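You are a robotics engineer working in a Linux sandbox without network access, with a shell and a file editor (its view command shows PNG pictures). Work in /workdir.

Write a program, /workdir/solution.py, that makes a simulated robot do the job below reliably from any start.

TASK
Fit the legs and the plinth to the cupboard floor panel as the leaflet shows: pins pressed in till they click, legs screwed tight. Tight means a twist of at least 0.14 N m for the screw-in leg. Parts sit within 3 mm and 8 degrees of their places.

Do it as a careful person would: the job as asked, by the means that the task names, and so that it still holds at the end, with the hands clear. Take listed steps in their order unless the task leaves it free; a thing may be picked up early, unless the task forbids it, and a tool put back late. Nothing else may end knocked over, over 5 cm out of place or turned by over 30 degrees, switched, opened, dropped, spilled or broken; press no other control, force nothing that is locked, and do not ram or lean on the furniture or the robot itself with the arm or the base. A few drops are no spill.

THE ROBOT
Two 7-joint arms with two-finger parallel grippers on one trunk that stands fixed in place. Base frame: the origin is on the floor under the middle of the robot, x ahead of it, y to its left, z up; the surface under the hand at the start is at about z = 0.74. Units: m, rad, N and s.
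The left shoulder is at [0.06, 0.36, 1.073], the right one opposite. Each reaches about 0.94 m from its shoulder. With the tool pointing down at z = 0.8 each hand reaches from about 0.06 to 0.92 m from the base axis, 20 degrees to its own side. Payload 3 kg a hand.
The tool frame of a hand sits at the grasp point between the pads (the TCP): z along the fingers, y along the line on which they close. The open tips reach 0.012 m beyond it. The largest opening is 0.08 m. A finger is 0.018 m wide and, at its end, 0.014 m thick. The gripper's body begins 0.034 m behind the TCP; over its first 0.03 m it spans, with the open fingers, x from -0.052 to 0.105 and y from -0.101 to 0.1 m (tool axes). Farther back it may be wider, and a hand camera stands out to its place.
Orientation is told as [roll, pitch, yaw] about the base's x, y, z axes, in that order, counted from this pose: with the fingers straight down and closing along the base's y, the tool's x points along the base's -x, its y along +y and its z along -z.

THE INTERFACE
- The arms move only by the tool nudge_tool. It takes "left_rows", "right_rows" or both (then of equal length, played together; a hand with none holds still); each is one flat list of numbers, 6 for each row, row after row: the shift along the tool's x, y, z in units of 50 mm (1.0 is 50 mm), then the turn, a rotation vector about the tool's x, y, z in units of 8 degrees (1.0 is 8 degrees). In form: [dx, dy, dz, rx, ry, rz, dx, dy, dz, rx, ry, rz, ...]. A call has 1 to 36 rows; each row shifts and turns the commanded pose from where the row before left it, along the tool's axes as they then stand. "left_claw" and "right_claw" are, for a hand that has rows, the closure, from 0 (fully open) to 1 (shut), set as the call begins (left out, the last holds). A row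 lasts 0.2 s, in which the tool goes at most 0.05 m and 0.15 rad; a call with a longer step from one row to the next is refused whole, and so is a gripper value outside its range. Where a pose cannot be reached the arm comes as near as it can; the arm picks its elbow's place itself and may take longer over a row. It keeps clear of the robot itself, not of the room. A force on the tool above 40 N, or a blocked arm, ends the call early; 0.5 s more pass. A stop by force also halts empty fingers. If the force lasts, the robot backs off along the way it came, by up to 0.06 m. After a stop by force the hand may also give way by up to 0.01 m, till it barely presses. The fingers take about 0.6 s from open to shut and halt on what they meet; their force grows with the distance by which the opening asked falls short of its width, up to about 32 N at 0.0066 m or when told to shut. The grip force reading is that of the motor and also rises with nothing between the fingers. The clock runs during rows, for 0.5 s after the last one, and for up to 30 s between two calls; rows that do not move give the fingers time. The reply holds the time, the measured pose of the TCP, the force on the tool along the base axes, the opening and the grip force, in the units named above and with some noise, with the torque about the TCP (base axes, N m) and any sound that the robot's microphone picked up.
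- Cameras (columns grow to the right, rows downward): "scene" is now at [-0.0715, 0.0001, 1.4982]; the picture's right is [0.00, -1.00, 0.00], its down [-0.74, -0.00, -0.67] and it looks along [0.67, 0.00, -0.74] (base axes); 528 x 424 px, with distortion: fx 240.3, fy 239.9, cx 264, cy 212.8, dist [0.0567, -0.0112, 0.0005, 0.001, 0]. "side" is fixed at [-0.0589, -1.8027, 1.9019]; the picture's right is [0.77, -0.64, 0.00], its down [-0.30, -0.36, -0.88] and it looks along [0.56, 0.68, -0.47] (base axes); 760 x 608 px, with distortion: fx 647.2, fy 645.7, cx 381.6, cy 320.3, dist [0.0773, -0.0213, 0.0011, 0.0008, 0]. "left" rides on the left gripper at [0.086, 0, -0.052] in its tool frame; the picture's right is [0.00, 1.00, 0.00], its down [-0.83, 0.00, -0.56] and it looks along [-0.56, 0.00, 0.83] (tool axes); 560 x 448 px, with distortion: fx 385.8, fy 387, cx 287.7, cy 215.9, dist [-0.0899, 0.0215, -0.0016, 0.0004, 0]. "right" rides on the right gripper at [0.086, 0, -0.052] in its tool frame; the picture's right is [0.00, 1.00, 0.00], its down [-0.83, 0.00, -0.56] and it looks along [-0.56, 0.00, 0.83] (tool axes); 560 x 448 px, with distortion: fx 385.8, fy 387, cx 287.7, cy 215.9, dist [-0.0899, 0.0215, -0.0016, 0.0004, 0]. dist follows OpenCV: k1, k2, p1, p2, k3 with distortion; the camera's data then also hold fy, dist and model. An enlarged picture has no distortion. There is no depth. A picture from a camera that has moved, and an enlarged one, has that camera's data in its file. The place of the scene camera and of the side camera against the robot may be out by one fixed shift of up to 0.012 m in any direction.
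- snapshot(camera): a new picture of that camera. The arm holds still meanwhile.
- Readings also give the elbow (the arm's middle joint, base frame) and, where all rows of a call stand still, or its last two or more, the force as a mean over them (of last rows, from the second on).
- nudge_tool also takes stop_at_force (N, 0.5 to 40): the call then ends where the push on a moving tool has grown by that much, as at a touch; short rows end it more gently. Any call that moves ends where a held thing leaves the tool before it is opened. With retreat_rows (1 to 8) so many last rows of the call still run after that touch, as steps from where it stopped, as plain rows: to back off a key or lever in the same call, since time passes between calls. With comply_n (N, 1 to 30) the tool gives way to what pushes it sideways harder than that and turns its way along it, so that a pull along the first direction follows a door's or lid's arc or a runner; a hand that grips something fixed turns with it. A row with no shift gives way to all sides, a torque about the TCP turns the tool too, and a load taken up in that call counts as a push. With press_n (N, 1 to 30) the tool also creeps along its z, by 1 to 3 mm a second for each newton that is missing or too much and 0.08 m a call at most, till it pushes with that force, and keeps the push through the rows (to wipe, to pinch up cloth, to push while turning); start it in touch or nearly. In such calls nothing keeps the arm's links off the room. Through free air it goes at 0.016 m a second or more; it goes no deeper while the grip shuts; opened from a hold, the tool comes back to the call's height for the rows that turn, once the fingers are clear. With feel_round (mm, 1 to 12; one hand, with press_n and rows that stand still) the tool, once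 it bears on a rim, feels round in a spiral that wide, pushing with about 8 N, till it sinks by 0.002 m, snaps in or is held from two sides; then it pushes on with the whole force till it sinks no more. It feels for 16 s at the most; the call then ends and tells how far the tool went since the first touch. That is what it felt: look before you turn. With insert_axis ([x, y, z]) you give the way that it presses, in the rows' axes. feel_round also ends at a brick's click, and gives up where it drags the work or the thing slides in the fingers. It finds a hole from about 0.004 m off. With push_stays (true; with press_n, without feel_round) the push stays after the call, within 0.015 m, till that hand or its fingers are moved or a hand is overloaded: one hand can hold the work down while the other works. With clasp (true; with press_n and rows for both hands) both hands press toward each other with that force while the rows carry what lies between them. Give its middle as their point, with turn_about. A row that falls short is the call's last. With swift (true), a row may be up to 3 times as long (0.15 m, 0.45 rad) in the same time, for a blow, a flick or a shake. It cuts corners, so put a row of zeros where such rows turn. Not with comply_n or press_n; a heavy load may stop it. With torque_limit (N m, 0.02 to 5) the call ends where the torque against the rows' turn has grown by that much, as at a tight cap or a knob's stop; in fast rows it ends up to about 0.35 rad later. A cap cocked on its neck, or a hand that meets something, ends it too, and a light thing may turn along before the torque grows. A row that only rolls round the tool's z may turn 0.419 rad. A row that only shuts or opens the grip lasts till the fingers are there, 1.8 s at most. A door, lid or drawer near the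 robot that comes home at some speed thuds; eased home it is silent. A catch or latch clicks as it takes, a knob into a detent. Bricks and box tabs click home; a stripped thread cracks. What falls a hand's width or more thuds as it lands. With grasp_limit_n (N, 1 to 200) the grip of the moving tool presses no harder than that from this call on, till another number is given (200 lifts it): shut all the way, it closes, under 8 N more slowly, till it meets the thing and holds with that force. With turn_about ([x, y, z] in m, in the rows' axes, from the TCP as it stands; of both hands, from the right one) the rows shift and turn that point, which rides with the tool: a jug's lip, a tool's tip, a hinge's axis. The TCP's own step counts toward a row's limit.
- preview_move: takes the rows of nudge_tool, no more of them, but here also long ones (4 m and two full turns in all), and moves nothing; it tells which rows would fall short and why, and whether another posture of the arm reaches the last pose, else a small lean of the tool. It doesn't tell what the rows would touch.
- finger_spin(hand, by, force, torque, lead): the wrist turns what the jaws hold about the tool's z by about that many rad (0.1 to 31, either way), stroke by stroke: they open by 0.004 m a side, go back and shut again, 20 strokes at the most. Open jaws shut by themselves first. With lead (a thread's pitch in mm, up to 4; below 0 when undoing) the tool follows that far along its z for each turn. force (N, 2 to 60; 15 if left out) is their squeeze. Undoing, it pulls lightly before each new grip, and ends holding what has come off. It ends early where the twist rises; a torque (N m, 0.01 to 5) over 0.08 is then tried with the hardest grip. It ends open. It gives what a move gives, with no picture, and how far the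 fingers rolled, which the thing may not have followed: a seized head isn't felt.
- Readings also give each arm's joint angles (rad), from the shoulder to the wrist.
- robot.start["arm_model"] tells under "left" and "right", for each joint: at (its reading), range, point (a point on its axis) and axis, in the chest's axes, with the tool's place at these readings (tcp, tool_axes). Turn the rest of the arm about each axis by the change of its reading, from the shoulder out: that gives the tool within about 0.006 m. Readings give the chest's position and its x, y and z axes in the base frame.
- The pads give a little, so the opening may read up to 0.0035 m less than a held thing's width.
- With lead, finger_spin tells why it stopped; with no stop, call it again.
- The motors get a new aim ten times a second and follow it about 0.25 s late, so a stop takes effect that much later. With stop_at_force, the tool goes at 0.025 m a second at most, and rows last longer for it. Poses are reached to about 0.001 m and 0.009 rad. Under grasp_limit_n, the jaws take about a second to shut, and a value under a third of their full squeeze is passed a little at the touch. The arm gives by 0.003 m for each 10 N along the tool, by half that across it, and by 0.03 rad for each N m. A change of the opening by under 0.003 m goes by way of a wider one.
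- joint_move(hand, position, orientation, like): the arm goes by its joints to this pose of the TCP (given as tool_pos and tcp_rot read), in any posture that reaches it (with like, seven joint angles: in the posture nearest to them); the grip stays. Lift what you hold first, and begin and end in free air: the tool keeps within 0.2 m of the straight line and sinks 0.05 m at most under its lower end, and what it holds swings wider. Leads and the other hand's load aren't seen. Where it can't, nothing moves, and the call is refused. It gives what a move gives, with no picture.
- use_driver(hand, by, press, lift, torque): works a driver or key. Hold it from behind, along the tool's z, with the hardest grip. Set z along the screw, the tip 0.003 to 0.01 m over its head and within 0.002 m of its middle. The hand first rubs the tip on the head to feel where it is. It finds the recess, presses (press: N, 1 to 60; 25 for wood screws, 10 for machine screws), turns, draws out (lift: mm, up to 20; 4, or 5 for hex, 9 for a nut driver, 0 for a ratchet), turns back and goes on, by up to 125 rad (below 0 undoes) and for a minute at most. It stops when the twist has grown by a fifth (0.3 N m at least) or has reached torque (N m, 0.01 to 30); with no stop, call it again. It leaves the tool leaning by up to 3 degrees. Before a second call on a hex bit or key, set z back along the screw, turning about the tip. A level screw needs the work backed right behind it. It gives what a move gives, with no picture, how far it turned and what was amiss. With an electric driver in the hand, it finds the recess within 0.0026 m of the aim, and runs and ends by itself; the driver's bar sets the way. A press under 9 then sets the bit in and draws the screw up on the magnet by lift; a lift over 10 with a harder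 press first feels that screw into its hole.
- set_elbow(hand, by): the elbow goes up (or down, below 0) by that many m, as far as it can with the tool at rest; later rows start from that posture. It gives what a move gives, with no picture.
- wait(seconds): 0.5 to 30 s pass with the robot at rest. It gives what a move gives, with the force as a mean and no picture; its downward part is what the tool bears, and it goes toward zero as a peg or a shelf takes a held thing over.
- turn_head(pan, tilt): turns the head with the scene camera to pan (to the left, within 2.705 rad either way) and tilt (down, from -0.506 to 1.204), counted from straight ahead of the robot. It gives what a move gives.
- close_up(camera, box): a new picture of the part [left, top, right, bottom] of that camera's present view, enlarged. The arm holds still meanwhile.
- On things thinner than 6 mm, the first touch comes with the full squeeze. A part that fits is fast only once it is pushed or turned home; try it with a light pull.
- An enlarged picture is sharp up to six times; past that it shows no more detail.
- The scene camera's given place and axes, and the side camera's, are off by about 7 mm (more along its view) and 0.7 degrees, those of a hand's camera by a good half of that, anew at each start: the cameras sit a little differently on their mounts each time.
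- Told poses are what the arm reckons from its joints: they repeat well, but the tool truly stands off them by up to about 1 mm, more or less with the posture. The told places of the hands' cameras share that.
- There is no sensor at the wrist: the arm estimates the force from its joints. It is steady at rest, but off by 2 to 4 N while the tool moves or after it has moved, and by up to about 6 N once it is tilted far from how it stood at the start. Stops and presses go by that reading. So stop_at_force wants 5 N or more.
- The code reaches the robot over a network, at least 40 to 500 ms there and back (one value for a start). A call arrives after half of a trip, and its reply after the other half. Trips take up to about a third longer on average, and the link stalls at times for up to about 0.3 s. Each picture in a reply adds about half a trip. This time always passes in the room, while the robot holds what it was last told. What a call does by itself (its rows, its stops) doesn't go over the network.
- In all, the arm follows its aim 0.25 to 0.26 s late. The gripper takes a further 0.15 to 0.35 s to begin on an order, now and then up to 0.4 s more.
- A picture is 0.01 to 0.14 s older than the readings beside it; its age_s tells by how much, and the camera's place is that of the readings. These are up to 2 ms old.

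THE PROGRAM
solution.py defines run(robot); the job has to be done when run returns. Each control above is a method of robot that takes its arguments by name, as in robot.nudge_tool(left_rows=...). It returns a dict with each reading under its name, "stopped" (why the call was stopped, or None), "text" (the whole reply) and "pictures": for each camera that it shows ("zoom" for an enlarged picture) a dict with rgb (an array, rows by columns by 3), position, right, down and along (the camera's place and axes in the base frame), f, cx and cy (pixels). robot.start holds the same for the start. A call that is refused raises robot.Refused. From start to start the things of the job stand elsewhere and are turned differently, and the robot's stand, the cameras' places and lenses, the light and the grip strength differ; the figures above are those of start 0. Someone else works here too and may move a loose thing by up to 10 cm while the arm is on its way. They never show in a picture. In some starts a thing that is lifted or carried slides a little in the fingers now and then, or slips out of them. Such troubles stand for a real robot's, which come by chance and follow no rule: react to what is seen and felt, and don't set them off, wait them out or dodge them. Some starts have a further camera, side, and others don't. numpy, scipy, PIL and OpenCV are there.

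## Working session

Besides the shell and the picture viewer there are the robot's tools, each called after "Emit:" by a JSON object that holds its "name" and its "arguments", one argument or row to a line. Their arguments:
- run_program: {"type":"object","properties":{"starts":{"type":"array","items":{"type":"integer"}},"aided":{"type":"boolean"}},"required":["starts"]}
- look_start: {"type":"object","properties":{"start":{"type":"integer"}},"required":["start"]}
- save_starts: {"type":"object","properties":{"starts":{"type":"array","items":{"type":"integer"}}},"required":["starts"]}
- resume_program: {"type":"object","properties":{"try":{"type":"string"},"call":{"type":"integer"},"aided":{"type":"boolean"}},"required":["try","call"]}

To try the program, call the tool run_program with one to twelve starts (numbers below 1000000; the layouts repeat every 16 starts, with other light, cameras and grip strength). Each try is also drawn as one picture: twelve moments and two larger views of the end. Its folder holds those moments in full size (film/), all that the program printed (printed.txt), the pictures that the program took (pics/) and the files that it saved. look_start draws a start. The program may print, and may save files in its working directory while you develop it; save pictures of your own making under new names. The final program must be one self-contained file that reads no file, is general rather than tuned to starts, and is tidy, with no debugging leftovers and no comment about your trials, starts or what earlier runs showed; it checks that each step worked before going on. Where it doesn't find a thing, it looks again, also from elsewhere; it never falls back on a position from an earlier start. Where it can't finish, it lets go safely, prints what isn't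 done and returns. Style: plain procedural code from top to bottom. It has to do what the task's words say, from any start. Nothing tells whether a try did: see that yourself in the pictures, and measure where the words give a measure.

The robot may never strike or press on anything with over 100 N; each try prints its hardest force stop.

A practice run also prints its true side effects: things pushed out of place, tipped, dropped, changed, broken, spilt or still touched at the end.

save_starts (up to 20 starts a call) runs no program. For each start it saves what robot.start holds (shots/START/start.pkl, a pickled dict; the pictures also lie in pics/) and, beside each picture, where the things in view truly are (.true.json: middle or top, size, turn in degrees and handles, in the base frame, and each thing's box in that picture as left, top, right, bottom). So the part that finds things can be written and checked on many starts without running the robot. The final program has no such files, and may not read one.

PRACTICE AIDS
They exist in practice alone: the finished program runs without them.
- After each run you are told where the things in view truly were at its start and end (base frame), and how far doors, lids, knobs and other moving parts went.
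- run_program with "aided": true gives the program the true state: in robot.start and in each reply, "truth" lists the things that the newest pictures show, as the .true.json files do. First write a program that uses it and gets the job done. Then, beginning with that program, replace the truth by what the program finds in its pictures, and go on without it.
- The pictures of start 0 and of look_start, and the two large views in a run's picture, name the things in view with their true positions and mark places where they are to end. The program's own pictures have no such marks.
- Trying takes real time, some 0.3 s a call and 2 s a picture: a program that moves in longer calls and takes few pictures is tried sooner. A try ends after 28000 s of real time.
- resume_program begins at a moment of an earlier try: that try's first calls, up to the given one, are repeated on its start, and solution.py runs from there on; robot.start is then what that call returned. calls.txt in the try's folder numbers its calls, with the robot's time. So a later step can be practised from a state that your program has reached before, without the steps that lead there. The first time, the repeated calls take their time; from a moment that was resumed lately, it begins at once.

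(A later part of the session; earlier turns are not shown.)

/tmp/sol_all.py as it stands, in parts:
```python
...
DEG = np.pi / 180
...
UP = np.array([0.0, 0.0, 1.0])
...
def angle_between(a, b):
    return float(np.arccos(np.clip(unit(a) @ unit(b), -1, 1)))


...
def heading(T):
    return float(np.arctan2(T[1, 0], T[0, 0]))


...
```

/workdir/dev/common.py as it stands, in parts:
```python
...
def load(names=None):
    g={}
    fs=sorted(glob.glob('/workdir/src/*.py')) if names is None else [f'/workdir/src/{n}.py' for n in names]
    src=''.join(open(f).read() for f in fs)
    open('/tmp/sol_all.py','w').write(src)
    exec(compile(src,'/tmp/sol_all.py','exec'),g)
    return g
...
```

```bash
cd /workdir; cat src/k_plan.py dev/common.py dev/t_plan.py dev/dbg_plan.py dev/survey2.py dev/t_det.py
```

```text
# ---------------------------------------------------------------- grasps, and the choice of the next move

AZIMUTHS = np.arange(36) * 10 * DEG
SLACK = 7 * MM
STANDOFF = 45 * MM
MIRROR = np.array([1, -1, 1])


def back(by):
    return pose([0, 0, -by])


def holds(kind, tool, width):
    """Whether both pads, and nothing else of the hand, meet the part, and the hand can get there."""
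    skin = carry(inverse(tool), kind.skin)
    skin = skin[np.linalg.norm(skin, axis=1) < 0.12]
    pinched = skin[(abs(skin[:, 0]) < 8 * MM) & (abs(skin[:, 2] - 1.5 * MM) < 8.5 * MM), 1]
    if len(pinched) < 4 or min(pinched.max(), -pinched.min()) < width / 2 - 1.2 * MM:
        return False
    skin = skin[::3]
    return shape_gap(hand_shape(width), skin).min() > -0.8 * MM and \
        shape_gap(hand_shape(width + SLACK), np.vstack([skin + UP * k * 8 * MM for k in range(4)])).min() > 1.5 * MM


def make_grasps(kind, grips):
    """A table of grasps, in rows of 36 azimuths, as poses of the tool in the part's frame.

    A grip names a point and a width (mm), tilts about the closing line (degrees), insets (mm, the first is the best),
    a cost, and up to which tilt the part can be fitted from it. The plinth may also be tipped as the fingers close.
    """
    rows = []
    for point, width, tilts, insets, cost, fitting in grips:
        for tilt in tilts:
            for rank, inset in enumerate(insets):
                tools = [pose(np.array(point) * MM) @ turn(2, a) @ turn(1, tilt * DEG) @ DOWNWARD @ back(inset * MM)
                         for a in AZIMUTHS]
                valid = np.resize([holds(kind, T, width * MM) for T in (tools[:1] if kind.round else tools)], 36)
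                askew = min(abs(tilt) % 90, -abs(tilt) % 90) / (45 if kind is PLINTH else 20)
                unseen = 0.3 * (np.cos(AZIMUTHS - np.pi * (kind is SOCKET)) < 0.3) * (kind in (SOCKET, CLIP))
                for tip in (0, -8, 8, -15, 15) if kind is PLINTH else (0,):
                    edge = pose([-16 * MM * (tip < 0), 0, 0])
                    costs = np.where(valid, cost + askew + 0.5 * rank + unseen + abs(tip) / 5, np.inf)
                    rows += [(T, edge @ turn(1, tip * DEG) @ inverse(edge) @ T, width * MM,
                              width * MM + SLACK + abs(tip) * 3.6 * MM, c, abs(tilt) <= fitting)
                             for T, c in zip(tools, costs) if valid.any()]
    names = ("tool", "approach", "width", "opening", "cost", "fits")
    return Record(**{name: np.array(column) for name, column in zip(names, zip(*rows))})


def grasp_tables():
    around, near, across = range(-165, 181, 15), range(-45, 46, 15), (-105, -90, -75, 75, 90, 105)
    return {kind.name: make_grasps(kind, grips) for kind, grips in (
        (SOCKET, [((0, 0, 26), 38, range(-90, 91, 15), (2, 7), 0, 30),
                  ((0, 0, 2), 55.6, range(120, 241, 30), (4,), 1, -1)]),
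        (PIN, [((0, 0, 8), 13.9, around, (5.5, 8, 10), 0, 30), ((0, 0, -11), 7.6, around, (6.5, 8.5), 0.3, -1)]
         + [((0, 0, z), 13.9, across, (7, 9), 0.5, -1) for z in (3, -1, -4)]),
        (CLIP, [((0, 0, 6.6), 47.4, near, (7.5, 10, 12.5), 0, 30), ((-36, 0, 6.6), 17.8, near, (7.5, 10, 12.5), 1, 30),
                ((-11.4, 0, 6.6), 69.2, near, (7.5, 10, 12.5), 1.5, -1)]),
        (LEG, [((0, 0, 61.3), 54.2, range(-90, 91, 15), (0.7, 5), 0, 0), ((0, 0, 22), 31.8, across, (2,), 0.5, -1),
               ((0, 0, -11), 21, range(120, 241, 15), (2,), 1, -1)]),
        (PLINTH, [((-8, 0, 89), 16, range(-40, 41, 10), (0,), 0, 40)]))}


def make_room(world, without):
    """Height maps for planning, with a bit for the owner of each cell: first all that is fixed, then each loose part."""
    others = [t for t in world.things if t is not without]
    loose, bare = [t for t in others if not t.fitted], Record(ground=np.full_like(world.ground, TABLE))
    layers = np.array([widened(heights_with(world, [t for t in others if t.fitted]), CELL)]
                      + [widened(heights_with(bare, [t]), 2 * CELL) for t in loose])
    heights = layers.max(axis=0)
    return Record(loose=loose, fixed=layers[0], heights=heights, roomy=widened(heights, 3 * CELL),
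                  owner=(1 << layers.argmax(axis=0)).astype(np.int32))


def crowding(room, points):
    """For each cloud of points: a cost for its closeness to other things, and the bits of the loose parts in its way."""
    index, level = cells(points), points[..., 2] - 1.2 * MM
    blockers = np.bitwise_or.reduce(room.owner.take(index) * (room.heights.take(index) > level), axis=1) >> 1
    cost = np.where((room.fixed.take(index) > level).any(axis=1), np.inf, (room.roomy.take(index) > level).any(axis=1))
    return cost, blockers


def hand_points(tools, openings):
    """The hand's surface at many poses, and a little way back from them."""
    tools = tools.astype(np.float32)
    parts = [(FINGER_CLOUD, 0.5), (FINGER_CLOUD * MIRROR, -0.5), (BODY_CLOUD, 0)]
    points = np.hstack([cloud.astype(np.float32) @ tools[:, :3, :3].transpose(0, 2, 1)
                        + (tools[:, :3, 3] + side * openings[:, None].astype(np.float32) * tools[:, :3, 1])[:, None]
                        for cloud, side in parts])
    return np.hstack([points, points[:, ::3] - np.float32(STANDOFF) * tools[:, None, :3, 2]])


def pose_costs(world, room, tools, openings, wanted):
    """For each arm, what it costs to stand at each of the wanted tool poses; and the loose parts in the way."""
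    costs, blockers = np.full((2, len(tools)), np.inf), np.zeros(len(tools), np.int32)
    lean = np.arccos(np.clip(-tools[:, 2, 2], -1, 1))
    chosen = np.flatnonzero(wanted & (lean < 62 * DEG))
    if len(chosen):
        cost, blockers[chosen] = crowding(room, hand_points(tools[chosen], openings[chosen]))
        chosen, cost = chosen[cost < np.inf], cost[cost < np.inf]
    for k, arm in enumerate(world.arms if len(chosen) else []):
        across = (2 * k - 1) * carry(arm.bench, tools[chosen, :3, 3])[:, 1]
        ease = ease_of(arm, tools[chosen])
        costs[k, chosen] = np.where((ease > 0) & (across < 0.27), cost + 0.7 * lean[chosen]
                                    + 4 * np.maximum(0.25 - ease, 0) + 3 * np.maximum(across + 0.1, 0), np.inf)
    return costs, blockers


def named(room, bits):
    return [t for k, t in enumerate(room.loose) if bits >> k & 1]


def clearing_cost(room, bits):
    return sum((7 if t.kind is PLINTH else 5) * (bits >> k & 1) for k, t in enumerate(room.loose))


def goal_costs(world, room, kind, goal):
    """For each arm and grasp: the cost of fitting the part, the parts in the way, and the turn of a round part."""
    grasps = world.grasps[kind.name]
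    costs, blockers = pose_costs(world, room, goal @ grasps.tool, grasps.width + SLACK, grasps.fits & (grasps.cost < np.inf))
    skin = carry(goal, kind.skin[::3])
    blockers = blockers | crowding(Record(**{**vars(room), "fixed": room.fixed - 1}), skin[None])[1]
    costs, used = costs + clearing_cost(room, blockers), np.tile(np.arange(len(blockers)), (2, 1))
    if kind.round:
        used = (costs.reshape(2, -1, 36).argmin(axis=2) + used[:, ::36]).repeat(36, axis=1)
    turns = (used - np.arange(len(blockers))) * 10 * DEG
    return Record(goal=goal, cost=np.take_along_axis(costs, used, axis=1), blockers=blockers[used], turn=turns)


def parkings(world, room, thing, attitude, spare):
    """Poses in which the part would rest in that attitude on a level spot, out of the way; the best first."""
    kind, level = thing.kind, np.where(HOLLOW, np.float32(-1), world.ground)
    level = np.where(footprint(WORK_AREA) & ~footprint(CLUTTER), level, np.float32(-1))
    skin = carry(attitude, kind.skin - kind.middle * [1, 1, 0])
    foot = skin[(skin[:, 2] < skin[:, 2].min() + 1 * MM) & (np.linalg.norm(skin[:, :2], axis=1) < 70 * MM)]
    spots = np.stack(np.meshgrid(np.arange(-180, 250, 20), np.arange(-360, 350, 20), 0), -1).reshape(-1, 3) * MM
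    spots[:, 2] = level.take(cells(spots)) - skin[:, 2].min()
    poses = np.tile([turn(2, yaw) for yaw in AZIMUTHS[::3]], (len(spots), 1, 1))
    poses[:, :3, 3] = spots.repeat(12, axis=0)
    skin, foot = skin[::len(skin) // 150 + 1], foot[::len(foot) // 30 + 1]
    poses = poses[(poses[:, 2, 3] > -0.1) & (sunk(widened(-level, 8 * MM), poses * [[1], [1], [-1], [1]], foot) < 0.5 * MM)]
    poses = poses[sunk(widened(room.heights, 8 * MM), poses, skin) < 0.5 * MM]
    points = skin[::4] @ poses[:, :3, :3].transpose(0, 2, 1) + poses[:, None, :3, 3]
    berth = np.where(points[..., 2].max(axis=1) > 48 * MM, 115 * MM, 50 * MM)

    def intrusion(place):
        return np.maximum(1 - np.linalg.norm(points[..., :2] - place[:2], axis=2).min(axis=1) / berth, 0)

    sacred = [np.array(at) * MM for at in SOCKET_HOLES + PIN_HOLES] + [centre_of(t) for t in spare]
    cost = (2 * np.linalg.norm(poses[:, :3, 3] - centre_of(thing), axis=1) + 30 * sum(intrusion(p) for p in sacred)
            + sum(4 * intrusion(centre_of(t)) + 2 * (np.linalg.norm(poses[:, :2, 3] - centre_of(t)[:2], axis=1) < 80 * MM)
                  for t in room.loose)
            + 20 * np.maximum(carry(world.arms[0].bench, poses[:, :3, 3])[:, 0] - 0.73, 0))
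    best = np.argsort(cost)[:360]
    return Record(poses=poses[best] @ attitude @ pose(-kind.middle * [1, 1, 0]), cost=cost[best])


def best_parking(world, room, spots, k, tool, width):
    """The cost and the pose of the best of the spots for that arm with that grasp."""
    if not len(spots.poses):
        return np.inf, None
    count = len(spots.poses)
    costs, blockers = pose_costs(world, room, spots.poses @ tool, np.full(count, width + SLACK), np.ones(count, bool))
    costs = np.where(blockers, np.inf, costs[k] + spots.cost)
    return costs.min(), spots.poses[costs.argmin()]


def hands_apart(first, first_width, second, second_width):
    """Whether one hand can take over from the other: the second comes in, shuts, and the first backs off."""
    between = [inverse(first @ back(a * MM)) @ second @ back(b * MM) for a, b in ((0, 0), (0, 12), (0, 35), (12, 0), (35, 0))]
    cloud = np.vstack([hand_cloud(second_width + 2 * SLACK), finger_cloud(second_width)])
    return all(min(shape_gap(hand_shape(first_width + slack), carry(T, cloud)).min() for slack in (0, 2 * SLACK)) > 2.4 * MM
               for T in between)


def meeting_pose(world, room, left, right):
    """Where in the air the part is handed over, given the left and the right hand's grasps; or None."""
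    across, down = unit(right[:3, 2] - left[:3, 2]), right[:3, 2] + left[:3, 2] + 0.01 * left[:3, 0]
    ahead = unit(np.cross(down, across))
    ways = [(height + 0.08 * (abs(roll) + abs(swing)), pose([-0.03, 0, height]) @ turn(0, swing) @ turn(1, roll)
             @ pose(axes=[ahead, across, np.cross(ahead, across)])) for height in (0.08, 0.13, 0.2)
            for roll in AZIMUTHS[::3] - np.pi for swing in (0, 0.4, -0.4)]
    poses = np.array([T for _, T in sorted(ways, key=lambda w: w[0])])
    good = np.ones(len(poses), bool)
    for arm, grasp in zip(world.arms, (left, right)):
        for tools in (poses @ grasp, poses @ grasp @ back(0.1)):
            good &= (ease_of(arm, tools) > 0.15) & (sunk(room.roomy, tools, hand_cloud(0.08)) < -15 * MM)
    return poses[good.argmax()] if good.any() else None


def cheapest(costs, count, per_row):
    """Arms and grasps with the lowest costs, no more than so many from one row of the table."""
    chosen = []
    for k, n in zip(*np.unravel_index(np.argsort(costs, axis=None), costs.shape)):
        if costs[k, n] == np.inf or len(chosen) == count:
            break
        if sum(k == j and n // 36 == m // 36 for j, m in chosen) < per_row:
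            chosen.append((k, n))
    return chosen


def settled(thing):
    """The part's pose for planning: a round part's frame is turned so that its y axis is level."""
    T = upright(thing.pose) if thing.pose[2, 2] > np.cos(2.5 * DEG) else thing.pose
    return T @ turn(2, np.arctan2(T[2, 1], T[2, 0]) if T[2, 2] < 0.9999 else -heading(T)) if thing.kind.round else T


def routes(world, thing, goals, spare, limit):
    """Ways, cheaper than the limit, that take the part to one of the goals or onto a spot from which it is easier."""
    kind, grasps, room, start = thing.kind, world.grasps[thing.kind.name], make_room(world, thing), settled(thing)
    picks, in_way = pose_costs(world, room, start @ grasps.approach, grasps.opening, grasps.cost < np.inf)
    picks = picks + grasps.cost + clearing_cost(room, in_way) + thing.doubts
    ends, found = [goal_costs(world, room, kind, goal) for goal in goals], []

    def offer(cost, k, n, target, goal=None, bits=0, meeting=None, second=None):
        if cost < np.inf:
            found.append(Record(cost=cost, thing=thing, start=start, arm=world.arms[k], grasp=n, target=target, goal=goal,
                                meeting=meeting, second=second, blockers=named(room, in_way[n] | bits)))

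    def worth(extra):
        return picks.min() + extra < min([limit] + [r.cost for r in found])

    for end in ends:
        for k, n in cheapest(picks + end.cost, 1, 1):
            offer(picks[k, n] + end.cost[k, n], k, n, end.goal @ turn(2, end.turn[k, n]), end.goal, end.blockers[k, n])
    rest_of_way = min([end.cost.min() for end in ends], default=0)
    again = 4 * thing.moves + rest_of_way
    if not worth(3 + rest_of_way):
        return found
    standing = parkings(world, room, thing, np.eye(4), spare)
    steep = -grasps.tool[:, 2, 2] > np.cos(62 * DEG)
    for k, n in cheapest(np.where(steep, picks - grasps.tool[:, 2, 2] * -1, np.inf), 6, 1):
        if worth(3 + again):
            cost, spot = best_parking(world, room, standing, k, grasps.tool[n], grasps.width[n])
            offer(picks[k, n] + 3 + again + cost, k, n, spot)
    for k, n in cheapest(picks, 12, 2) if start[2, 2] < 0.7 and kind is not PLINTH else []:
        fitting = np.min([end.cost[1 - k] for end in ends], axis=0) if ends else np.where(grasps.fits, 0, np.inf)
        for _, m in cheapest((grasps.cost + fitting)[None], 110, 36)[::2] if worth(4 + rest_of_way) else []:
            if hands_apart(grasps.tool[n], grasps.width[n], grasps.tool[m], grasps.width[m]):
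                meeting = meeting_pose(world, room, *(grasps.tool[[n, m]][::1 - 2 * k]))
                end = min(ends, key=lambda e: e.cost[1 - k, m], default=None)
                if meeting is not None and end:
                    offer(picks[k, n] + 4 + grasps.cost[m] + end.cost[1 - k, m], k, n, end.goal @ turn(2, end.turn[1 - k, m]),
                          end.goal, end.blockers[1 - k, m], meeting, m)
                elif meeting is not None:
                    cost, spot = best_parking(world, room, standing, 1 - k, grasps.tool[m], grasps.width[m])
                    offer(picks[k, n] + 4 + grasps.cost[m] + cost, k, n, spot, None, 0, meeting, m)
                break
    if start[2, 2] < 0.7 and worth(9 + again):
        lying = parkings(world, room, thing, pose(axes=start[:3, :3]), spare)
        for k, n in cheapest(picks, 4, 1):
            cost, spot = best_parking(world, room, lying, k, grasps.tool[n], grasps.width[n])
            offer(picks[k, n] + 9 + again + cost, k, n, spot)
    return found


def next_route(world, things, goals, spare=()):
    """The cheapest move for one of these parts, or else the move that takes something out of its way."""
    best = None
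    for thing in sorted(things, key=lambda t: -t.pose[2, 2]):
        best = min(routes(world, thing, goals, spare, best.cost if best else np.inf) + [best] * bool(best),
                   key=lambda r: r.cost, default=None)
    if best and best.blockers:
        spare = list(spare) + [best.thing]
        return next_route(world, [t for t in best.blockers if all(t is not s for s in spare)], [], spare)
    return best


GOALS = [(SOCKET, [pose([x * MM, y * MM, 0]) @ turn(2, np.pi * (x > 0)) for x, y in SOCKET_HOLES]),
         (PIN, [pose([x * MM, y * MM, 4.3 * MM]) for x, y in PIN_HOLES]),
         (CLIP, [pose([x * MM, y * MM, 4.4 * MM]) for x, y in SOCKET_HOLES if x < 0]),
         (LEG, [pose([x * MM, y * MM, 33 * MM]) for x, y in SOCKET_HOLES]),
         (PLINTH, [pose([-111.3 * MM, 0, 0])])]


import sys,pickle,glob,json,time,os
import numpy as np, cv2
np.set_printoptions(precision=4,suppress=True,linewidth=200)
sys.path.insert(0,'/workdir/dev')
from mont import mont
def load(names=None):
    g={}
    fs=sorted(glob.glob('/workdir/src/*.py')) if names is None else [f'/workdir/src/{n}.py' for n in names]
    src=''.join(open(f).read() for f in fs)
    open('/tmp/sol_all.py','w').write(src)
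    exec(compile(src,'/tmp/sol_all.py','exec'),g)
    return g
SURVEYS=list(range(14))
def survey(g,s,cal=True):
    """arms and views of a recorded survey"""
    d=pickle.load(open(glob.glob(f'/workdir/runs/00[89]_start{s}/survey.pkl')[0],'rb'))
    st=pickle.load(open(f'/workdir/shots/{s}/start.pkl','rb'))
    arms={h:g['make_arm'](g['Record'](start=st),h) for h in ('left','right')}
    if cal:
        c=pickle.load(open('/workdir/dev/cals.pkl','rb'))[s]
        for h in arms:
            for k,v in c[h].items(): setattr(arms[h],k,v)
    views=[]
    for e in d['log']:
        v=g['make_view'](arms[e['hand']],e['pic']);v.tag=e['tag'];v.truth=e['truth'];views.append(v)
    return arms,views
def overlay(g,v,items,k=1,gain=1.3):
    im=(255*(v.rgb[...,::-1]/255.)**(1/gain)).astype(np.uint8)
    im=cv2.resize(im,None,fx=k,fy=k,interpolation=cv2.INTER_CUBIC)
    for n,(shape,T) in enumerate(items):
        p,w=g['visible_edges'](shape,(g['inverse'](T)@v.camera)[:3,3])
        uv=(g['project'](v,g['carry'](T,p))+0.5)*k-0.5
        for u in uv:
            if 0<=u[0]<im.shape[1]-1 and 0<=u[1]<im.shape[0]-1: im[int(round(u[1])),int(round(u[0]))]=[(0,0,255),(0,255,255),(255,0,255),(255,255,0)][n%4]
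    return im
def dims(g,build,p,cases,steps=(2,1,0.5,0.25),free=None,spacing=4):
    """coordinate search on the gradient across the edges; cases: (view,T)"""
    def score(p):
        sh=g['make_shape'](*build(*p),edge_spacing=spacing,skin_spacing=50);tot=0;n=0
        for v,T in cases:
            pts,w=g['visible_edges'](sh,(g['inverse'](T)@v.camera)[:3,3])
            if not len(pts): continue
            uv=g['project'](v,g['carry'](T,pts));al=g['unit'](g['project'](v,g['carry'](T,pts+1e-4*w))-uv);nr=np.c_[-al[:,1],al[:,0]]
            ok=g['in_frame'](v,uv)
            if ok.sum()==0: continue
            d=np.linalg.norm(g['sample'](v.tones,(uv+nr*0.8)[None])-g['sample'](v.tones,(uv-nr*0.8)[None]),axis=-1)[0]
            tot+=np.sqrt(d[ok]).sum();n+=ok.sum()
        return tot/max(n,1)
    p=np.array(p,float);best=score(p)
    for st in steps:
        for rep in range(3):
            ch=False
            for i in (free if free is not None else range(len(p))):
                for sg in (1,-1):
                    while True:
                        q=p.copy();q[i]+=sg*st;sc=score(q)
                        if sc>best: best,p,ch=sc,q,True
                        else: break
            if not ch: break
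    return p,best
def survey2(g,s,cal=True):
    d=pickle.load(open(glob.glob(f'/workdir/runs/01[12]_start{s}/survey.pkl')[0],'rb'))
    arms={h:g['make_arm'](g['Record'](start=d['start']),h) for h in ('left','right')}
    if cal:
        c=pickle.load(open('/workdir/dev/cals2.pkl','rb'))[s]
        for h in arms:
            for k,v in c[h].items(): setattr(arms[h],k,v)
    views=[]
    for e in d['log']:
        v=g['make_view'](arms[e['hand']],e['pic']);v.tag=e['tag'];views.append(v)
    return arms,views
def layout_truth(s):
    s%=16;th={}
    L=[]
    for f in glob.glob(f'/workdir/shots/{s}/pics/*.true.json'):
        d=json.load(open(f));L+=d if isinstance(d,list) else d.get('things',d)
    for f in glob.glob(f'/workdir/runs/00[89]_start{s}/survey.pkl'):
        for e in pickle.load(open(f,'rb'))['log']: L+=e['truth'] or []
    out=[]
    for t in L:
        if all(np.linalg.norm(np.array(t['centre'])-o['centre'])>0.01 for o in out): out.append(t)
    return out
from common import *
g=load();globals().update(g)
K={k.name:k for k in (SOCKET,PIN,CLIP,LEG,PLINTH)}
t0=time.time();GR=grasp_tables()
if '-g' in sys.argv: print('tables %.1f'%(time.time()-t0),{k:(len(v.cost),int((v.cost<9).sum())) for k,v in GR.items()},len(BODY_CLOUD),len(FINGER_CLOUD))
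def tl(T): return '%d'%round(angle_between(T[:3,2],UP)/DEG)
for s in [int(a) for a in sys.argv[1:] if a[0]!='-']:
    d=pickle.load(open(glob.glob(f'/workdir/runs/01[12]_start{s}/survey.pkl')[0],'rb'))
    arms=[make_arm(Record(start=d['start']),h) for h in HANDS];c=pickle.load(open('cals2.pkl','rb'))[s]
    for a in arms: vars(a).update(c[a.hand])
    th,edge=pickle.load(open(f'w/things{s}.pkl','rb'))
    world=Record(arms=arms,ground=fixed_heights(edge),grasps=GR,things=[Record(kind=K[n],pose=T,fitted=False,moves=0,doubts=0) for n,T,gr in th])
    t0=time.time();out=[]
    for kind,goals in GOALS:
        goals=list(goals);n=0
        while goals and n<12:
            n+=1;r=next_route(world,[t for t in world.things if t.kind is kind and not t.fitted],goals)
            if not r: out.append('STUCK %s'%kind.name);break
            t=r.thing;G=GR[t.kind.name];p=t.pose[:3,3]*1000
            lean=angle_between(-(r.start@G.approach[r.grasp])[:3,2],UP)/DEG;mis=angle_between(-G.tool[r.grasp][:3,2],UP)/DEG
            if r.cost>2.5 or r.goal is None or '-v' in sys.argv:
                out.append('%s(%d,%d t%s)%s c%.1f lean%d mis%d w%d%s%s'%(t.kind.name,p[0],p[1],tl(t.pose),r.arm.hand[0].upper(),r.cost,lean,mis,G.width[r.grasp]*1000,' HAND' if r.meeting is not None else '',' PARK(%d,%d,%d t%s)'%(*(r.target[:3,3]*1000),tl(r.target)) if r.goal is None else ''))
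            t.pose=r.target;t.moves+=1
            if r.goal is not None: t.fitted=True;goals=[x for x in goals if x is not r.goal]
    print(s,'%.0fs'%(time.time()-t0),'; '.join(out),flush=True)
from common import *
g=load();globals().update(g)
K={k.name:k for k in (SOCKET,PIN,CLIP,LEG,PLINTH)}
GR=grasp_tables()
def mk(s):
    d=pickle.load(open(glob.glob(f'/workdir/runs/01[12]_start{s}/survey.pkl')[0],'rb'))
    arms=[make_arm(Record(start=d['start']),h) for h in HANDS];c=pickle.load(open('cals2.pkl','rb'))[s]
    for a in arms: vars(a).update(c[a.hand])
    th,edge=pickle.load(open(f'w/things{s}.pkl','rb'))
    return Record(arms=arms,ground=fixed_heights(edge),grasps=GR,things=[Record(kind=K[n],pose=T,fitted=False,moves=0,doubts=0) for n,T,gr in th])
def gname(G,n):
    T=G.tool[n];return 'w%d tilt%d az%d z%.1f'%(G.width[n]*1000,np.round(np.arctan2(*(-(turn(2,-AZIMUTHS[n%36])@T)[[0,2],2]))/DEG),n%36*10,T[2,3]*1000)
if __name__=='__main__':
  print({k:(len(v.cost),int((v.cost<9).sum())) for k,v in GR.items()})
  for s in map(int,sys.argv[2:]):
    world=mk(s)
    for t in world.things:
        if t.kind.name!=sys.argv[1] or (t.kind is PIN and t.pose[2,2]>0.9): continue
        G=GR[t.kind.name];room=make_room(world,t);start=settled(t)
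        picks,in_way=pose_costs(world,room,start@G.approach,G.opening,G.cost<np.inf)
        picks=picks+G.cost+clearing_cost(room,in_way)
        print(s,t.kind.name,np.round(t.pose[:3,3]*1000),np.round(t.pose[:3,2],2),round(heading(t.pose)/DEG),np.isfinite(picks).sum(axis=1))
        for k,n in cheapest(picks,4,1): print('     ','LR'[k],gname(G,n),round(picks[k,n],1),[b.kind.name for b in named(room,in_way[n])])
import pickle,time
def run(robot):
    t0=time.time();log=[]
    world=Record(robot=robot,arms=[make_arm(robot,h) for h in HANDS],things=[],ground=fixed_heights(0.255))
    for a in world.arms: a.bench=pose([0.62,0.03,0.758]);a.resting=False
    def lk(a,p,d,yaw,lean,tag):
        v=look(world,[a],np.array([p[0],p[1],0.0]),d,yaw*DEG,lean*DEG)[0]
        log.append(dict(tag=tag,hand=a.hand,pic=dict(rgb=v.rgb,f=v.f,cx=v.centre[0],cy=v.centre[1],position=v.told[:3,3],right=v.told[:3,0],down=v.told[:3,1],along=v.told[:3,2]),tool=a.tool,truth=None))
        return v
    for a,sg in zip(world.arms,(1,-1)):
        v=lk(a,(0,sg*0.04),0.42,-sg*100,0,'over')
        if sg>0:
            T,q=locate_panel(v,0.0);B=a.bench@T
            for b in world.arms: b.bench=B
        for y in (-160,-90,0,90) if sg>0 else (90,0,-90,-160): lk(a,(-sg*0.04,0),0.31,y,34,'cal%d'%y)
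        if sg>0: lk(a,(-0.13,0),0.33,0,0,'near')
        else: lk(a,(0.21,0),0.33,-160,0,'far')
        for y in (-150,-30,90): lk(a,(0.15,sg*0.26),0.33,y,22,'farside%d'%y)
        for y in (90,-30,-150): lk(a,(-0.1,sg*0.26),0.33,y,22,'nearside%d'%y)
    pickle.dump(dict(log=log,start={k:v for k,v in robot.start.items()}),open('survey.pkl','wb'));print('took',round(time.time()-t0),round(q,2))
from common import *
g=load();globals().update(g)
TR=pickle.load(open('truths.pkl','rb'))
verbose='-v' in sys.argv
for s in [int(a) for a in sys.argv[1:] if a!='-v']:
    arms,views=survey2(g,s);T=TR[s%16];t00=time.time()
    edge=table_edge(views);world=Record(things=[],ground=fixed_heights(edge));out=[]
    for kinds in ([PLINTH],[LEG,SOCKET],[CLIP],[PIN]):
        t0=time.time();F=find_parts(world,kinds,views);dt=time.time()-t0
        for kind in kinds:
            f=[t for t in F if t.kind is kind];world.things+=f[:kind.count]
            line=[];ok=[]
            for n,t in enumerate(f):
                c=carry(arms['left'].bench@t.pose,kind.middle);tl=angle_between(t.pose[:3,2],UP)/DEG
                d,x=min([(np.linalg.norm(c-x['centre']),i) for i,x in enumerate(T) if kind.name in x['name']]);x=T[x]
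                dy=0 if kind.round else abs(wrapped(heading(t.pose)-(x['yaw']+90)*DEG))/DEG
                good=d<0.005 and abs(tl-x['tilt'])<8 and (dy<10 or x['tilt']>10)
                if verbose or good!=(n<kind.count): line.append('%s(%d,%d,%d t%d/%d y%d o%.2f e%.2f a%.2f s%.2f d%d)'%('' if good else '!',*(t.pose[:3,3]*1000),tl,x['tilt'],heading(t.pose)/DEG,t.outline,t.edges,t.alike,t.shown,d*1000))
                ok.append(t.grade)
            out.append('%s %.0fs %d/%d min%.2f next%.2f '%(kind.name,dt,min(len(f),kind.count),kind.count,min(ok[:kind.count]+[9]),max(ok[kind.count:]+[0]))+' '.join(line))
    print(s,(' | ' if not verbose else '\n   ').join(out),flush=True)
    pickle.dump(([(t.kind.name,t.pose,t.grade) for t in world.things],edge),open(f'/workdir/dev/w/things{s}.pkl','wb'))
    mont([overlay(g,v,[(t.kind,t.pose) for t in world.things]) for v in views if 'side' in v.tag],f'/workdir/v/det{s}.png',cols=4,rot=False,scale=0.85)
```

```bash
cd /workdir; cat dev/y_base.py dev/y1.py; cat dev/mont.py
```

```text
import pickle,time
LOG=[];OUT=open('out.txt','w')
np.set_printoptions(precision=3,suppress=True,linewidth=200)
def say(*a): print(*a,file=OUT,flush=True)
SOCKET=make_shape([rod(27.8,0,4.3),rod(19,4.3,32),rod(19,32,33,top_radius=18),rod(7,-12,0),block(20,46.6,-10.8,10.8,0,4.3),block(17,25.6,-4.5,4.5,1,15.4)],[rod(13.5,8,33),rod(4.5,0,4.3,37)])
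CLIP=make_shape([rod(23.7,0,13.2),block(-46,-21,-8.9,8.9,0,13.2)],[rod(19.65,0,13.2),rod(4.25,0,13.2,-38),block(15,30,-5.1,5.1,0,13.2)])
PIN=make_shape([rod(6.95,0,11.6),rod(3.8,-16,0)],edge_spacing=1)
LEG=make_shape([rod(27.1,56,66.5),rod(15.9,2,56),rod(17.3,0,2),rod(10.5,-21.5,0)],[rod(19.5,66,66.5)])
def arms_for(robot,s):
    st=pickle.load(open(f'/workdir/shots/{s}/start.pkl','rb'));c=pickle.load(open('/workdir/dev/cals.pkl','rb'))[s]
    A=[make_arm(Record(start=st),h) for h in HANDS];r=robot.wait(seconds=0.5)
    for a in A:
        a.robot=robot;a.bench,a.mount=c[a.hand]['bench'],c[a.hand]['mount'];take_readings(a,r);a.aim=a.tool
    return A
def at(arm): return inverse(arm.bench)@arm.tool
def aimed(arm): return inverse(arm.bench)@arm.aim
def zoom(arm,t,size,tag=''):
    q=carry(inverse(at(arm)@arm.lens@arm.mount),t);P=arm.picture
    uv=cv2.projectPoints(q[None],np.zeros(3),np.zeros(3),np.array([[P['f'],0,P['cx']],[0,P['fy'],P['cy']],[0,0,1]]),P['dist'])[0].ravel()
    w=min(P['f']*size/q[2]/2,279)
    u=np.clip(uv[0],w,560-w);v=np.clip(uv[1],w*.8,448-w*.8)
    r=arm.robot.close_up(camera=arm.hand,box=[float(u-w),float(v-w*.8),float(u+w),float(v+w*.8)])
    p=r['pictures']['zoom'];LOG.append((tag,arm.hand,p,arm.opening,r.get('truth')));pickle.dump(LOG,open('log.pkl','wb'))
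    v=make_view(arm,p);v.truth=r.get('truth');return v
def brief(arm,r,tag=''):
    h=arm.hand
    odd=[l[:260] for l in r['text'].split('\n') if not l.startswith(('left_','right_','chest','head','time','left j','right j','truth'))]
    say(tag,h[0],np.round(at(arm)[:3,3]*1000,1),'F',r[h+'_wrist_force'],'o',r[h+'_opening'],r[h+'_finger_force'],'t',r['time'],odd or '')
    return r
def go(arm,T,step=0.045,quiet=False,**kw):
    r=follow(arm,reach_path(arm,[arm.bench@T],step),**kw)
    return r if quiet and not r['stopped'] else brief(arm,r,'go err %s'%np.round((at(arm)[:3,3]-T[:3,3])*1000,1))
def stay(arm,n=3,**kw): return brief(arm,follow(arm,[arm.aim]*n,**kw),'stay')
def down(p,yaw=0,pitch=0): return pose(p)@turn(2,yaw)@turn(1,pitch)@DOWNWARD
def park(a): follow(a,reach_path(a,[pose([0.35,0.42 if a.hand=='left' else -0.42,1.05])@DOWNWARD]))
def tr(v,name,c):
    c=carry(v.arm.bench,c)
    say('   truth',[(t['centre'],t['yaw'],t['tilt']) for t in v.truth or [] if name in t['name'] and np.hypot(t['centre'][0]-c[0],t['centre'][1]-c[1])<0.03])
def pick(arm,shape,T,z,yaw,op,size=0.1):
    go(arm,down(T[:3,3]+[0,0,0.13],yaw),claw=0,quiet=True)
    v=zoom(arm,T[:3,3],size,'pre');T,q=fit_pose(shape,T,[v],sure=[.01,.01,.002,.05,.05,.3])
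    g=down(carry(T,[0,0,z]),yaw)
    go(arm,shifted(g,[0,0,0.04]),claw=1-op/0.08,quiet=True)
    v2=zoom(arm,T[:3,3],size,'pre2');T2,q2=fit_pose(shape,T,[v,v2],sure=[.01,.01,.002,.05,.05,.3]);say('pre',pose_step(T)*1000,round(q,2),pose_step(inverse(T)@T2)*1000,round(q2,2));T=T2
    g=down(carry(T,[0,0,z]),yaw)
    go(arm,g,step=0.01)
    G0=inverse(at(arm))@T
    stay(arm,1,claw=1);G=inverse(at(arm))@T
    go(arm,shifted(g,[0,0,0.11]),step=0.02,quiet=True)
    G2=inhand(arm,shape,G,size)
    return G,G2
def inhand(arm,shape,G,size,screens=()):
    v=zoom(arm,carry(at(arm)@G,shape.middle),size,'held');T,q=fit_pose(shape,v.tool@G,[v],screens=screens,sure=[.002]*3+[.03]*3)
    G2=inverse(v.tool)@T;say('held: was',np.round(G[:3,3]*1000,1),'now',np.round(G2[:3,3]*1000,1),'turn',np.round(pose_step(inverse(G)@G2)[3:]*1000),round(q,2));return G2
def unload(arm):
    for i in range(3):
        f=arm.force[2]
        if f<4: break
        go(arm,shifted(aimed(arm),[0,0,(f-2)/1850]))
def sock(L,c,yaw,hole,flip,gy):
    a=(yaw+90)*DEG
    T=inverse(L.bench)@pose(np.array([c[0],c[1],c[2]-0.0225+0.012+0.001])-0.0095*np.array([np.cos(a),np.sin(a),0]))@turn(2,a)
    G0,G=pick(L,SOCKET,T,0.026,gy,0.055)
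    goal=pose(hole)@turn(2,flip)
    go(L,shifted(goal,[0,0,0.1])@inverse(G),quiet=True)
    go(L,shifted(goal,[0,0,0.016])@inverse(G),step=0.02)
    go(L,shifted(goal,[0,0,-0.004])@inverse(G),step=0.004,stop_at_force=8)
    say('socket over goal',(inverse(goal)@at(L)@G)[:3,3]*1000)
    go(L,shifted(goal,[0,0,-0.008])@inverse(G),step=0.004)
    say('socket over goal',(inverse(goal)@at(L)@G)[:3,3]*1000)
    unload(L)
    stay(L,1,claw=0.3)
    go(L,shifted(aimed(L),[0,0,0.07]),claw=0.3)
    v=zoom(L,goal[:3,3],0.12,'placed');T,q=fit_pose(SOCKET,goal,[v]);say('placed',pose_step(inverse(goal)@T)*1000,q);tr(v,'socket',goal[:3,3])
    go(L,shifted(aimed(L),[0,0,0.07]),quiet=True)
    return T
def pinit(R,c,hole,gy,ty,miss=(0,0)):
    G0,G=pick(R,PIN,inverse(R.bench)@pose([c[0],c[1],0.756]),0.011,gy,0.035,0.06)
    G=G0.copy();G[1,3]=0
    goal=pose(np.array(hole)+[miss[0]*MM,miss[1]*MM,0])
    def tool(dz):
        t=down([0,0,0],ty)
        return shifted(t,goal[:3,3]+[0,0,dz]-(t@G)[:3,3])
    over=lambda:say('pin over goal',(inverse(pose(hole))@at(R)@G)[:3,3]*1000)
    go(R,tool(0.13),quiet=True);go(R,tool(0.021),step=0.02)
    zoom(R,goal[:3,3]+[0,0,0.01],0.07,'over hole')
    go(R,tool(-0.002),step=0.004,stop_at_force=6);over()
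    zoom(R,goal[:3,3]+[0,0,0.01],0.07,'touch')
    stay(R,3,press_n=15,feel_round=4);over()
    stay(R,3,press_n=28);over()
    v=zoom(R,goal[:3,3],0.07,'pressed');tr(v,'pin',goal[:3,3])
    unload(R)
    stay(R,1,claw=0.6)
    go(R,shifted(aimed(R),[0,0,0.05]));R.aim=R.tool
    v=zoom(R,goal[:3,3],0.08,'placed');tr(v,'pin',goal[:3,3])
    go(R,shifted(aimed(R),[0,0,0.1]),quiet=True)
def run(robot):
    L,R=arms_for(robot,3)
    park(R)
    sock(L,[0.632,0.199,0.767],-84,[0.0614,0.1047,0],np.pi,-1.4)
    sock(L,[0.525,0.197,0.767],-95,[-0.0614,0.1047,0],0,-1.57)
    park(L)
    pinit(R,[0.733,-0.196],[0.0245,0.1047,0.0043],0,0)
    go(R,down([-0.126,-0.3,0.16],0),quiet=True)
    park(R)
    # hands close together, as for a hand-over: a pin lies along y, head toward +y, at M
    M=np.array([-0.1,0,0.22])
    for lean in (40,25,10):
        gv=pose(M+[0,-0.011,0])@turn(0,lean*DEG)@down([0,0,0],-np.pi/2)@pose([0,0,-0.006])
        tk=pose(M+[0,0.012,0])@turn(0,-90*DEG)@down([0,0,0],-np.pi/2)
        for pre in (30,):
            W=pose(M)@turn(0,pre*DEG)@pose(-M)
            say('ease',solve_joints(R,(R.bench@W@gv)[None]),solve_joints(L,(L.bench@W@tk)[None]))
            go(R,W@gv,claw=0.9);go(L,W@tk@pose([0,0,-0.06]),claw=0.6);go(L,W@tk,step=0.01)
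            zoom(L,M,0.2,'handover');zoom(R,M,0.2,'handover')
            go(L,W@tk@pose([0,0,-0.06]))
    park(L);park(R)
    for yaw in (-150,170):
      for y in (-0.105,):
        t=np.array([0.17,y,0.02]);T=down([0,0,0],yaw*DEG,0.0);c=T@R.lens
        T=shifted(T,t-0.2*c[:3,2]-c[:3,3]);T[2,3]=max(T[2,3],0.13)
        say(solve_joints(R,(R.bench@T)[None]))
        go(R,shifted(T,[0,0,0.05]),claw=0);go(R,T);zoom(R,t,0.1,'lug')
    park(R)
import cv2, numpy as np, sys, glob
def mont(files,out,cols=3,rot=True,gain=1.0,scale=1.0,cell=(448,560)):
    L=[];H,W=cell
    for f in files:
        i=cv2.imread(f) if isinstance(f,str) else f
        if rot: i=cv2.rotate(i,cv2.ROTATE_180)
        i=(255*(i/255.)**(1/gain)).astype(np.uint8)
        o=np.zeros((H,W,3),np.uint8); h,w=i.shape[:2]
        if h>H or w>W:
            k=min(H/h,W/w); i=cv2.resize(i,None,fx=k,fy=k,interpolation=cv2.INTER_AREA); h,w=i.shape[:2]
        o[:h,:w]=i[:H,:W]
        if isinstance(f,str): cv2.putText(o,f.split('/')[-1][:-4],(5,18),0,0.55,(0,255,255),1)
        L.append(o)
    if not L: return
    while len(L)%cols: L.append(np.zeros_like(L[0]))
    m=np.vstack([np.hstack(L[k:k+cols]) for k in range(0,len(L),cols)])
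    scale=min(scale,1900/m.shape[1],1900/m.shape[0])
    if scale!=1: m=cv2.resize(m,None,fx=scale,fy=scale,interpolation=cv2.INTER_AREA)
    cv2.imwrite(out,m)
if __name__=='__main__':
    d,a,b=sys.argv[1],int(sys.argv[2]),int(sys.argv[3])
    fs=[f for f in sorted(glob.glob(d+'/pics/*.png')) if not f.split('/')[-1].startswith('000')]
    print(len(fs))
    mont(fs[a:b],sys.argv[4],gain=1.4,cols=4,rot=False,scale=0.75)
```

View /workdir/start0/pics/000_scene.png

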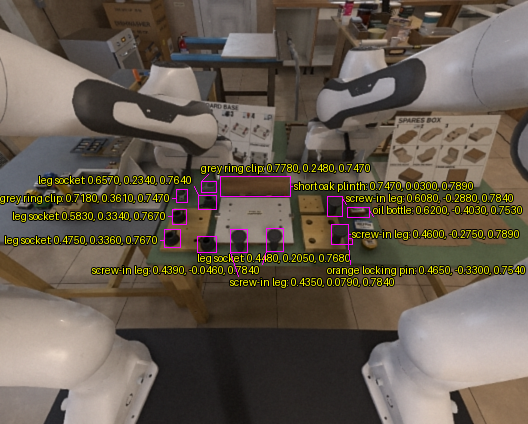

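```bash
cd /workdir/dev; cat > ls_things.py <<'E'
from common import *
g=load();globals().update(g)
for s in range(16,32):
    th,edge=pickle.load(open(f'w/things{s}.pkl','rb'))
    print(s,' '.join('%s(%d,%d,%d%s)'%(n[:2],*(T[:3,3]*1000),(' t%d'%(angle_between(T[:3,2],UP)/DEG)) if T[2,2]<0.995 else '')+(' y%d'%(heading(T)/DEG) if n=='plinth' else '') for n,T,gr in th))
E
export OMP_NUM_THREADS=1 OPENBLAS_NUM_THREADS=1; python ls_things.py
```

```text
16 pl(154,0,-18) y0 le(16,-317,3) le(-131,-304,7) le(-156,48,3) le(-152,-75,3) so(-18,304,-1) so(-126,304,-1) so(69,196,-5 t6) so(-148,166,0) cl(194,210,-17) cl(137,334,-17) pi(244,33,-2) pi(-125,-360,-2) pi(181,-179,-2) pi(123,-138,-10 t90)
17 pl(154,0,-17) y0 le(-41,-305,8) le(40,-166,3) le(169,-320,2) le(-182,-168,2) so(196,221,-6) so(-126,304,-1) so(-166,124,-4 t27) so(-56,169,0) cl(95,198,-17) cl(225,317,-17) pi(53,-324,-1) pi(195,-222,-1) pi(65,-103,2 t24) pi(204,17,-1)
18 pl(154,0,-18) y0 le(-131,-218,7) le(42,-329,3) le(-131,-304,7) le(-148,-82,3) so(-18,217,-1) so(-18,304,-1) so(-157,98,-4 t26) so(-126,304,-1) cl(185,243,-17) cl(172,325,-17) pi(-178,-153,-1) pi(110,0,-1) pi(178,-305,-1) pi(-195,-406,0)
19 pl(154,0,-17) y0 le(104,-321,2) le(-161,85,3) le(-154,-138,2) le(-171,-17,3) so(-18,217,-1) so(-126,217,-1) so(-126,304,-1) so(-18,304,-1) cl(111,241,-17) cl(222,213,-17) pi(91,-175,-2) pi(-125,-300,2) pi(203,-107,-2) pi(-171,-80,-1)
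20 pl(155,0,-17) y0 le(-41,-217,7) le(13,-299,2) le(-159,-110,3) le(-131,-304,7) so(-164,29,-5 t12) so(-67,170,0) so(79,223,-5 t6) so(-184,280,-4 t27) cl(189,235,-17) cl(200,346,-17) pi(-189,-194,-1) pi(102,-175,-10 t89) pi(-152,-365,-1) pi(214,61,-1)
21 pl(219,21,-17) y-170 le(-164,-109,2) le(14,-316,3) le(-69,-167,6 t40) le(-131,-305,7) so(-126,217,-1) so(-151,107,-4 t18) so(-162,1,-4 t27) so(-185,323,-5 t26) cl(91,236,-17) cl(180,331,-17) pi(12,-191,-1) pi(104,-301,-1) pi(129,-104,-1) pi(190,-205,-10 t89)
22 pl(154,0,-17) y0 le(17,-340,3) le(144,-335,2) le(-45,-169,12 t75) le(-173,-79,2) so(-126,304,-1) so(-153,136,-4 t27) so(-13,349,-3 t16) so(52,162,0) cl(117,325,-17) cl(196,221,-16) pi(19,-212,-1) pi(224,-84,-1) pi(200,76,-1) pi(152,-182,-1)
23 pl(154,0,-18) y0 le(-41,-217,7) le(-131,-217,7) le(-131,-304,7) le(-195,-113,3) so(-18,217,-1) so(-155,108,-4 t15) so(61,105,0) so(-10,367,-4 t15) cl(113,245,-17) cl(221,252,-17) pi(-2,-358,-1) pi(52,-351,-2) pi(224,-50,-1) pi(-113,-361,-2)
24 pl(154,0,-18) y0 le(-41,-217,7) le(-41,-304,6) le(-131,-304,7) le(-131,-218,7) so(-145,162,0) so(-18,304,-1) so(-167,18,-6) so(70,180,-4 t27) cl(92,316,-17) cl(206,277,-17) pi(38,-159,-1) pi(-166,-84,-1) pi(184,-220,-1) pi(154,-367,-1)
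25 pl(154,0,-18) y0 le(113,-334,2) le(-150,-147,3) le(-131,-217,7) le(-76,-167,12 t75) so(122,314,-5) so(-18,305,-1) so(-126,218,-1) so(-126,305,-1) cl(109,234,-17) cl(217,143,-17) pi(38,-185,-1) pi(-196,-265,-1) pi(166,-215,-1) pi(-178,-49,-1)
26 pl(154,0,-17) y0 le(32,-315,2) le(-130,-168,2) le(-41,-217,7) le(56,-169,3) so(-18,304,-1) so(-171,162,-5 t27) so(-176,-30,-6) so(-54,160,0) cl(145,214,-16) cl(113,287,-17) pi(184,-216,-1) pi(-22,-363,-1) pi(104,-345,-2) pi(255,-68,-1)
27 pl(186,100,-17) y179 le(83,-323,3) le(-131,-218,7) le(-131,-304,7) le(-41,-304,8) so(-18,217,-1) so(119,74,-2 t9) so(-18,304,-1) so(-126,304,-1) cl(98,183,-17) cl(206,298,-17) pi(127,-116,-1) pi(-173,-137,-1) pi(-174,-70,-1) pi(153,-248,-1)
28 pl(154,0,-17) y0 le(-41,-218,7) le(-131,-304,7) le(-41,-305,7) le(-131,-217,7) so(-126,217,-1) so(-18,304,-1) so(-126,304,-1) so(120,302,-6) cl(85,227,-17) cl(246,196,-17) pi(-204,-152,-1) pi(159,-260,-1) pi(-149,4,-1) pi(-98,-175,-11 t92)
29 pl(154,0,-18) y0 le(-54,-171,2) le(99,-323,3) le(-131,-304,7) le(-167,-95,3) so(61,104,0) so(99,267,-6) so(-146,154,-4 t26) so(-187,334,-4 t26) cl(238,252,-17) cl(258,90,-17) pi(68,-161,-1) pi(198,-113,-1) pi(-188,-155,-1) pi(121,-5,-10 t91)
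30 pl(154,0,-18) y0 le(90,-340,3) le(-41,-218,7) le(-138,-170,2) le(-131,-304,7) so(62,193,-4 t26) so(-126,304,-1) so(200,319,-6) so(-149,18,-3 t17) cl(184,236,-17) cl(105,301,-16) pi(-70,-163,-1) pi(-150,-90,-2) pi(209,-80,-1) pi(183,-244,-1)
31 pl(154,0,-18) y0 le(-41,-304,7) le(20,-171,3) le(-120,-357,1) le(-153,-31,3) so(-18,217,-1) so(-134,173,0) so(73,317,-6) so(-126,304,-1) cl(82,225,-17) cl(184,275,-17) pi(-81,-158,-2) pi(-172,-154,-1) pi(148,-280,-1) pi(121,-91,-10 t89)
```

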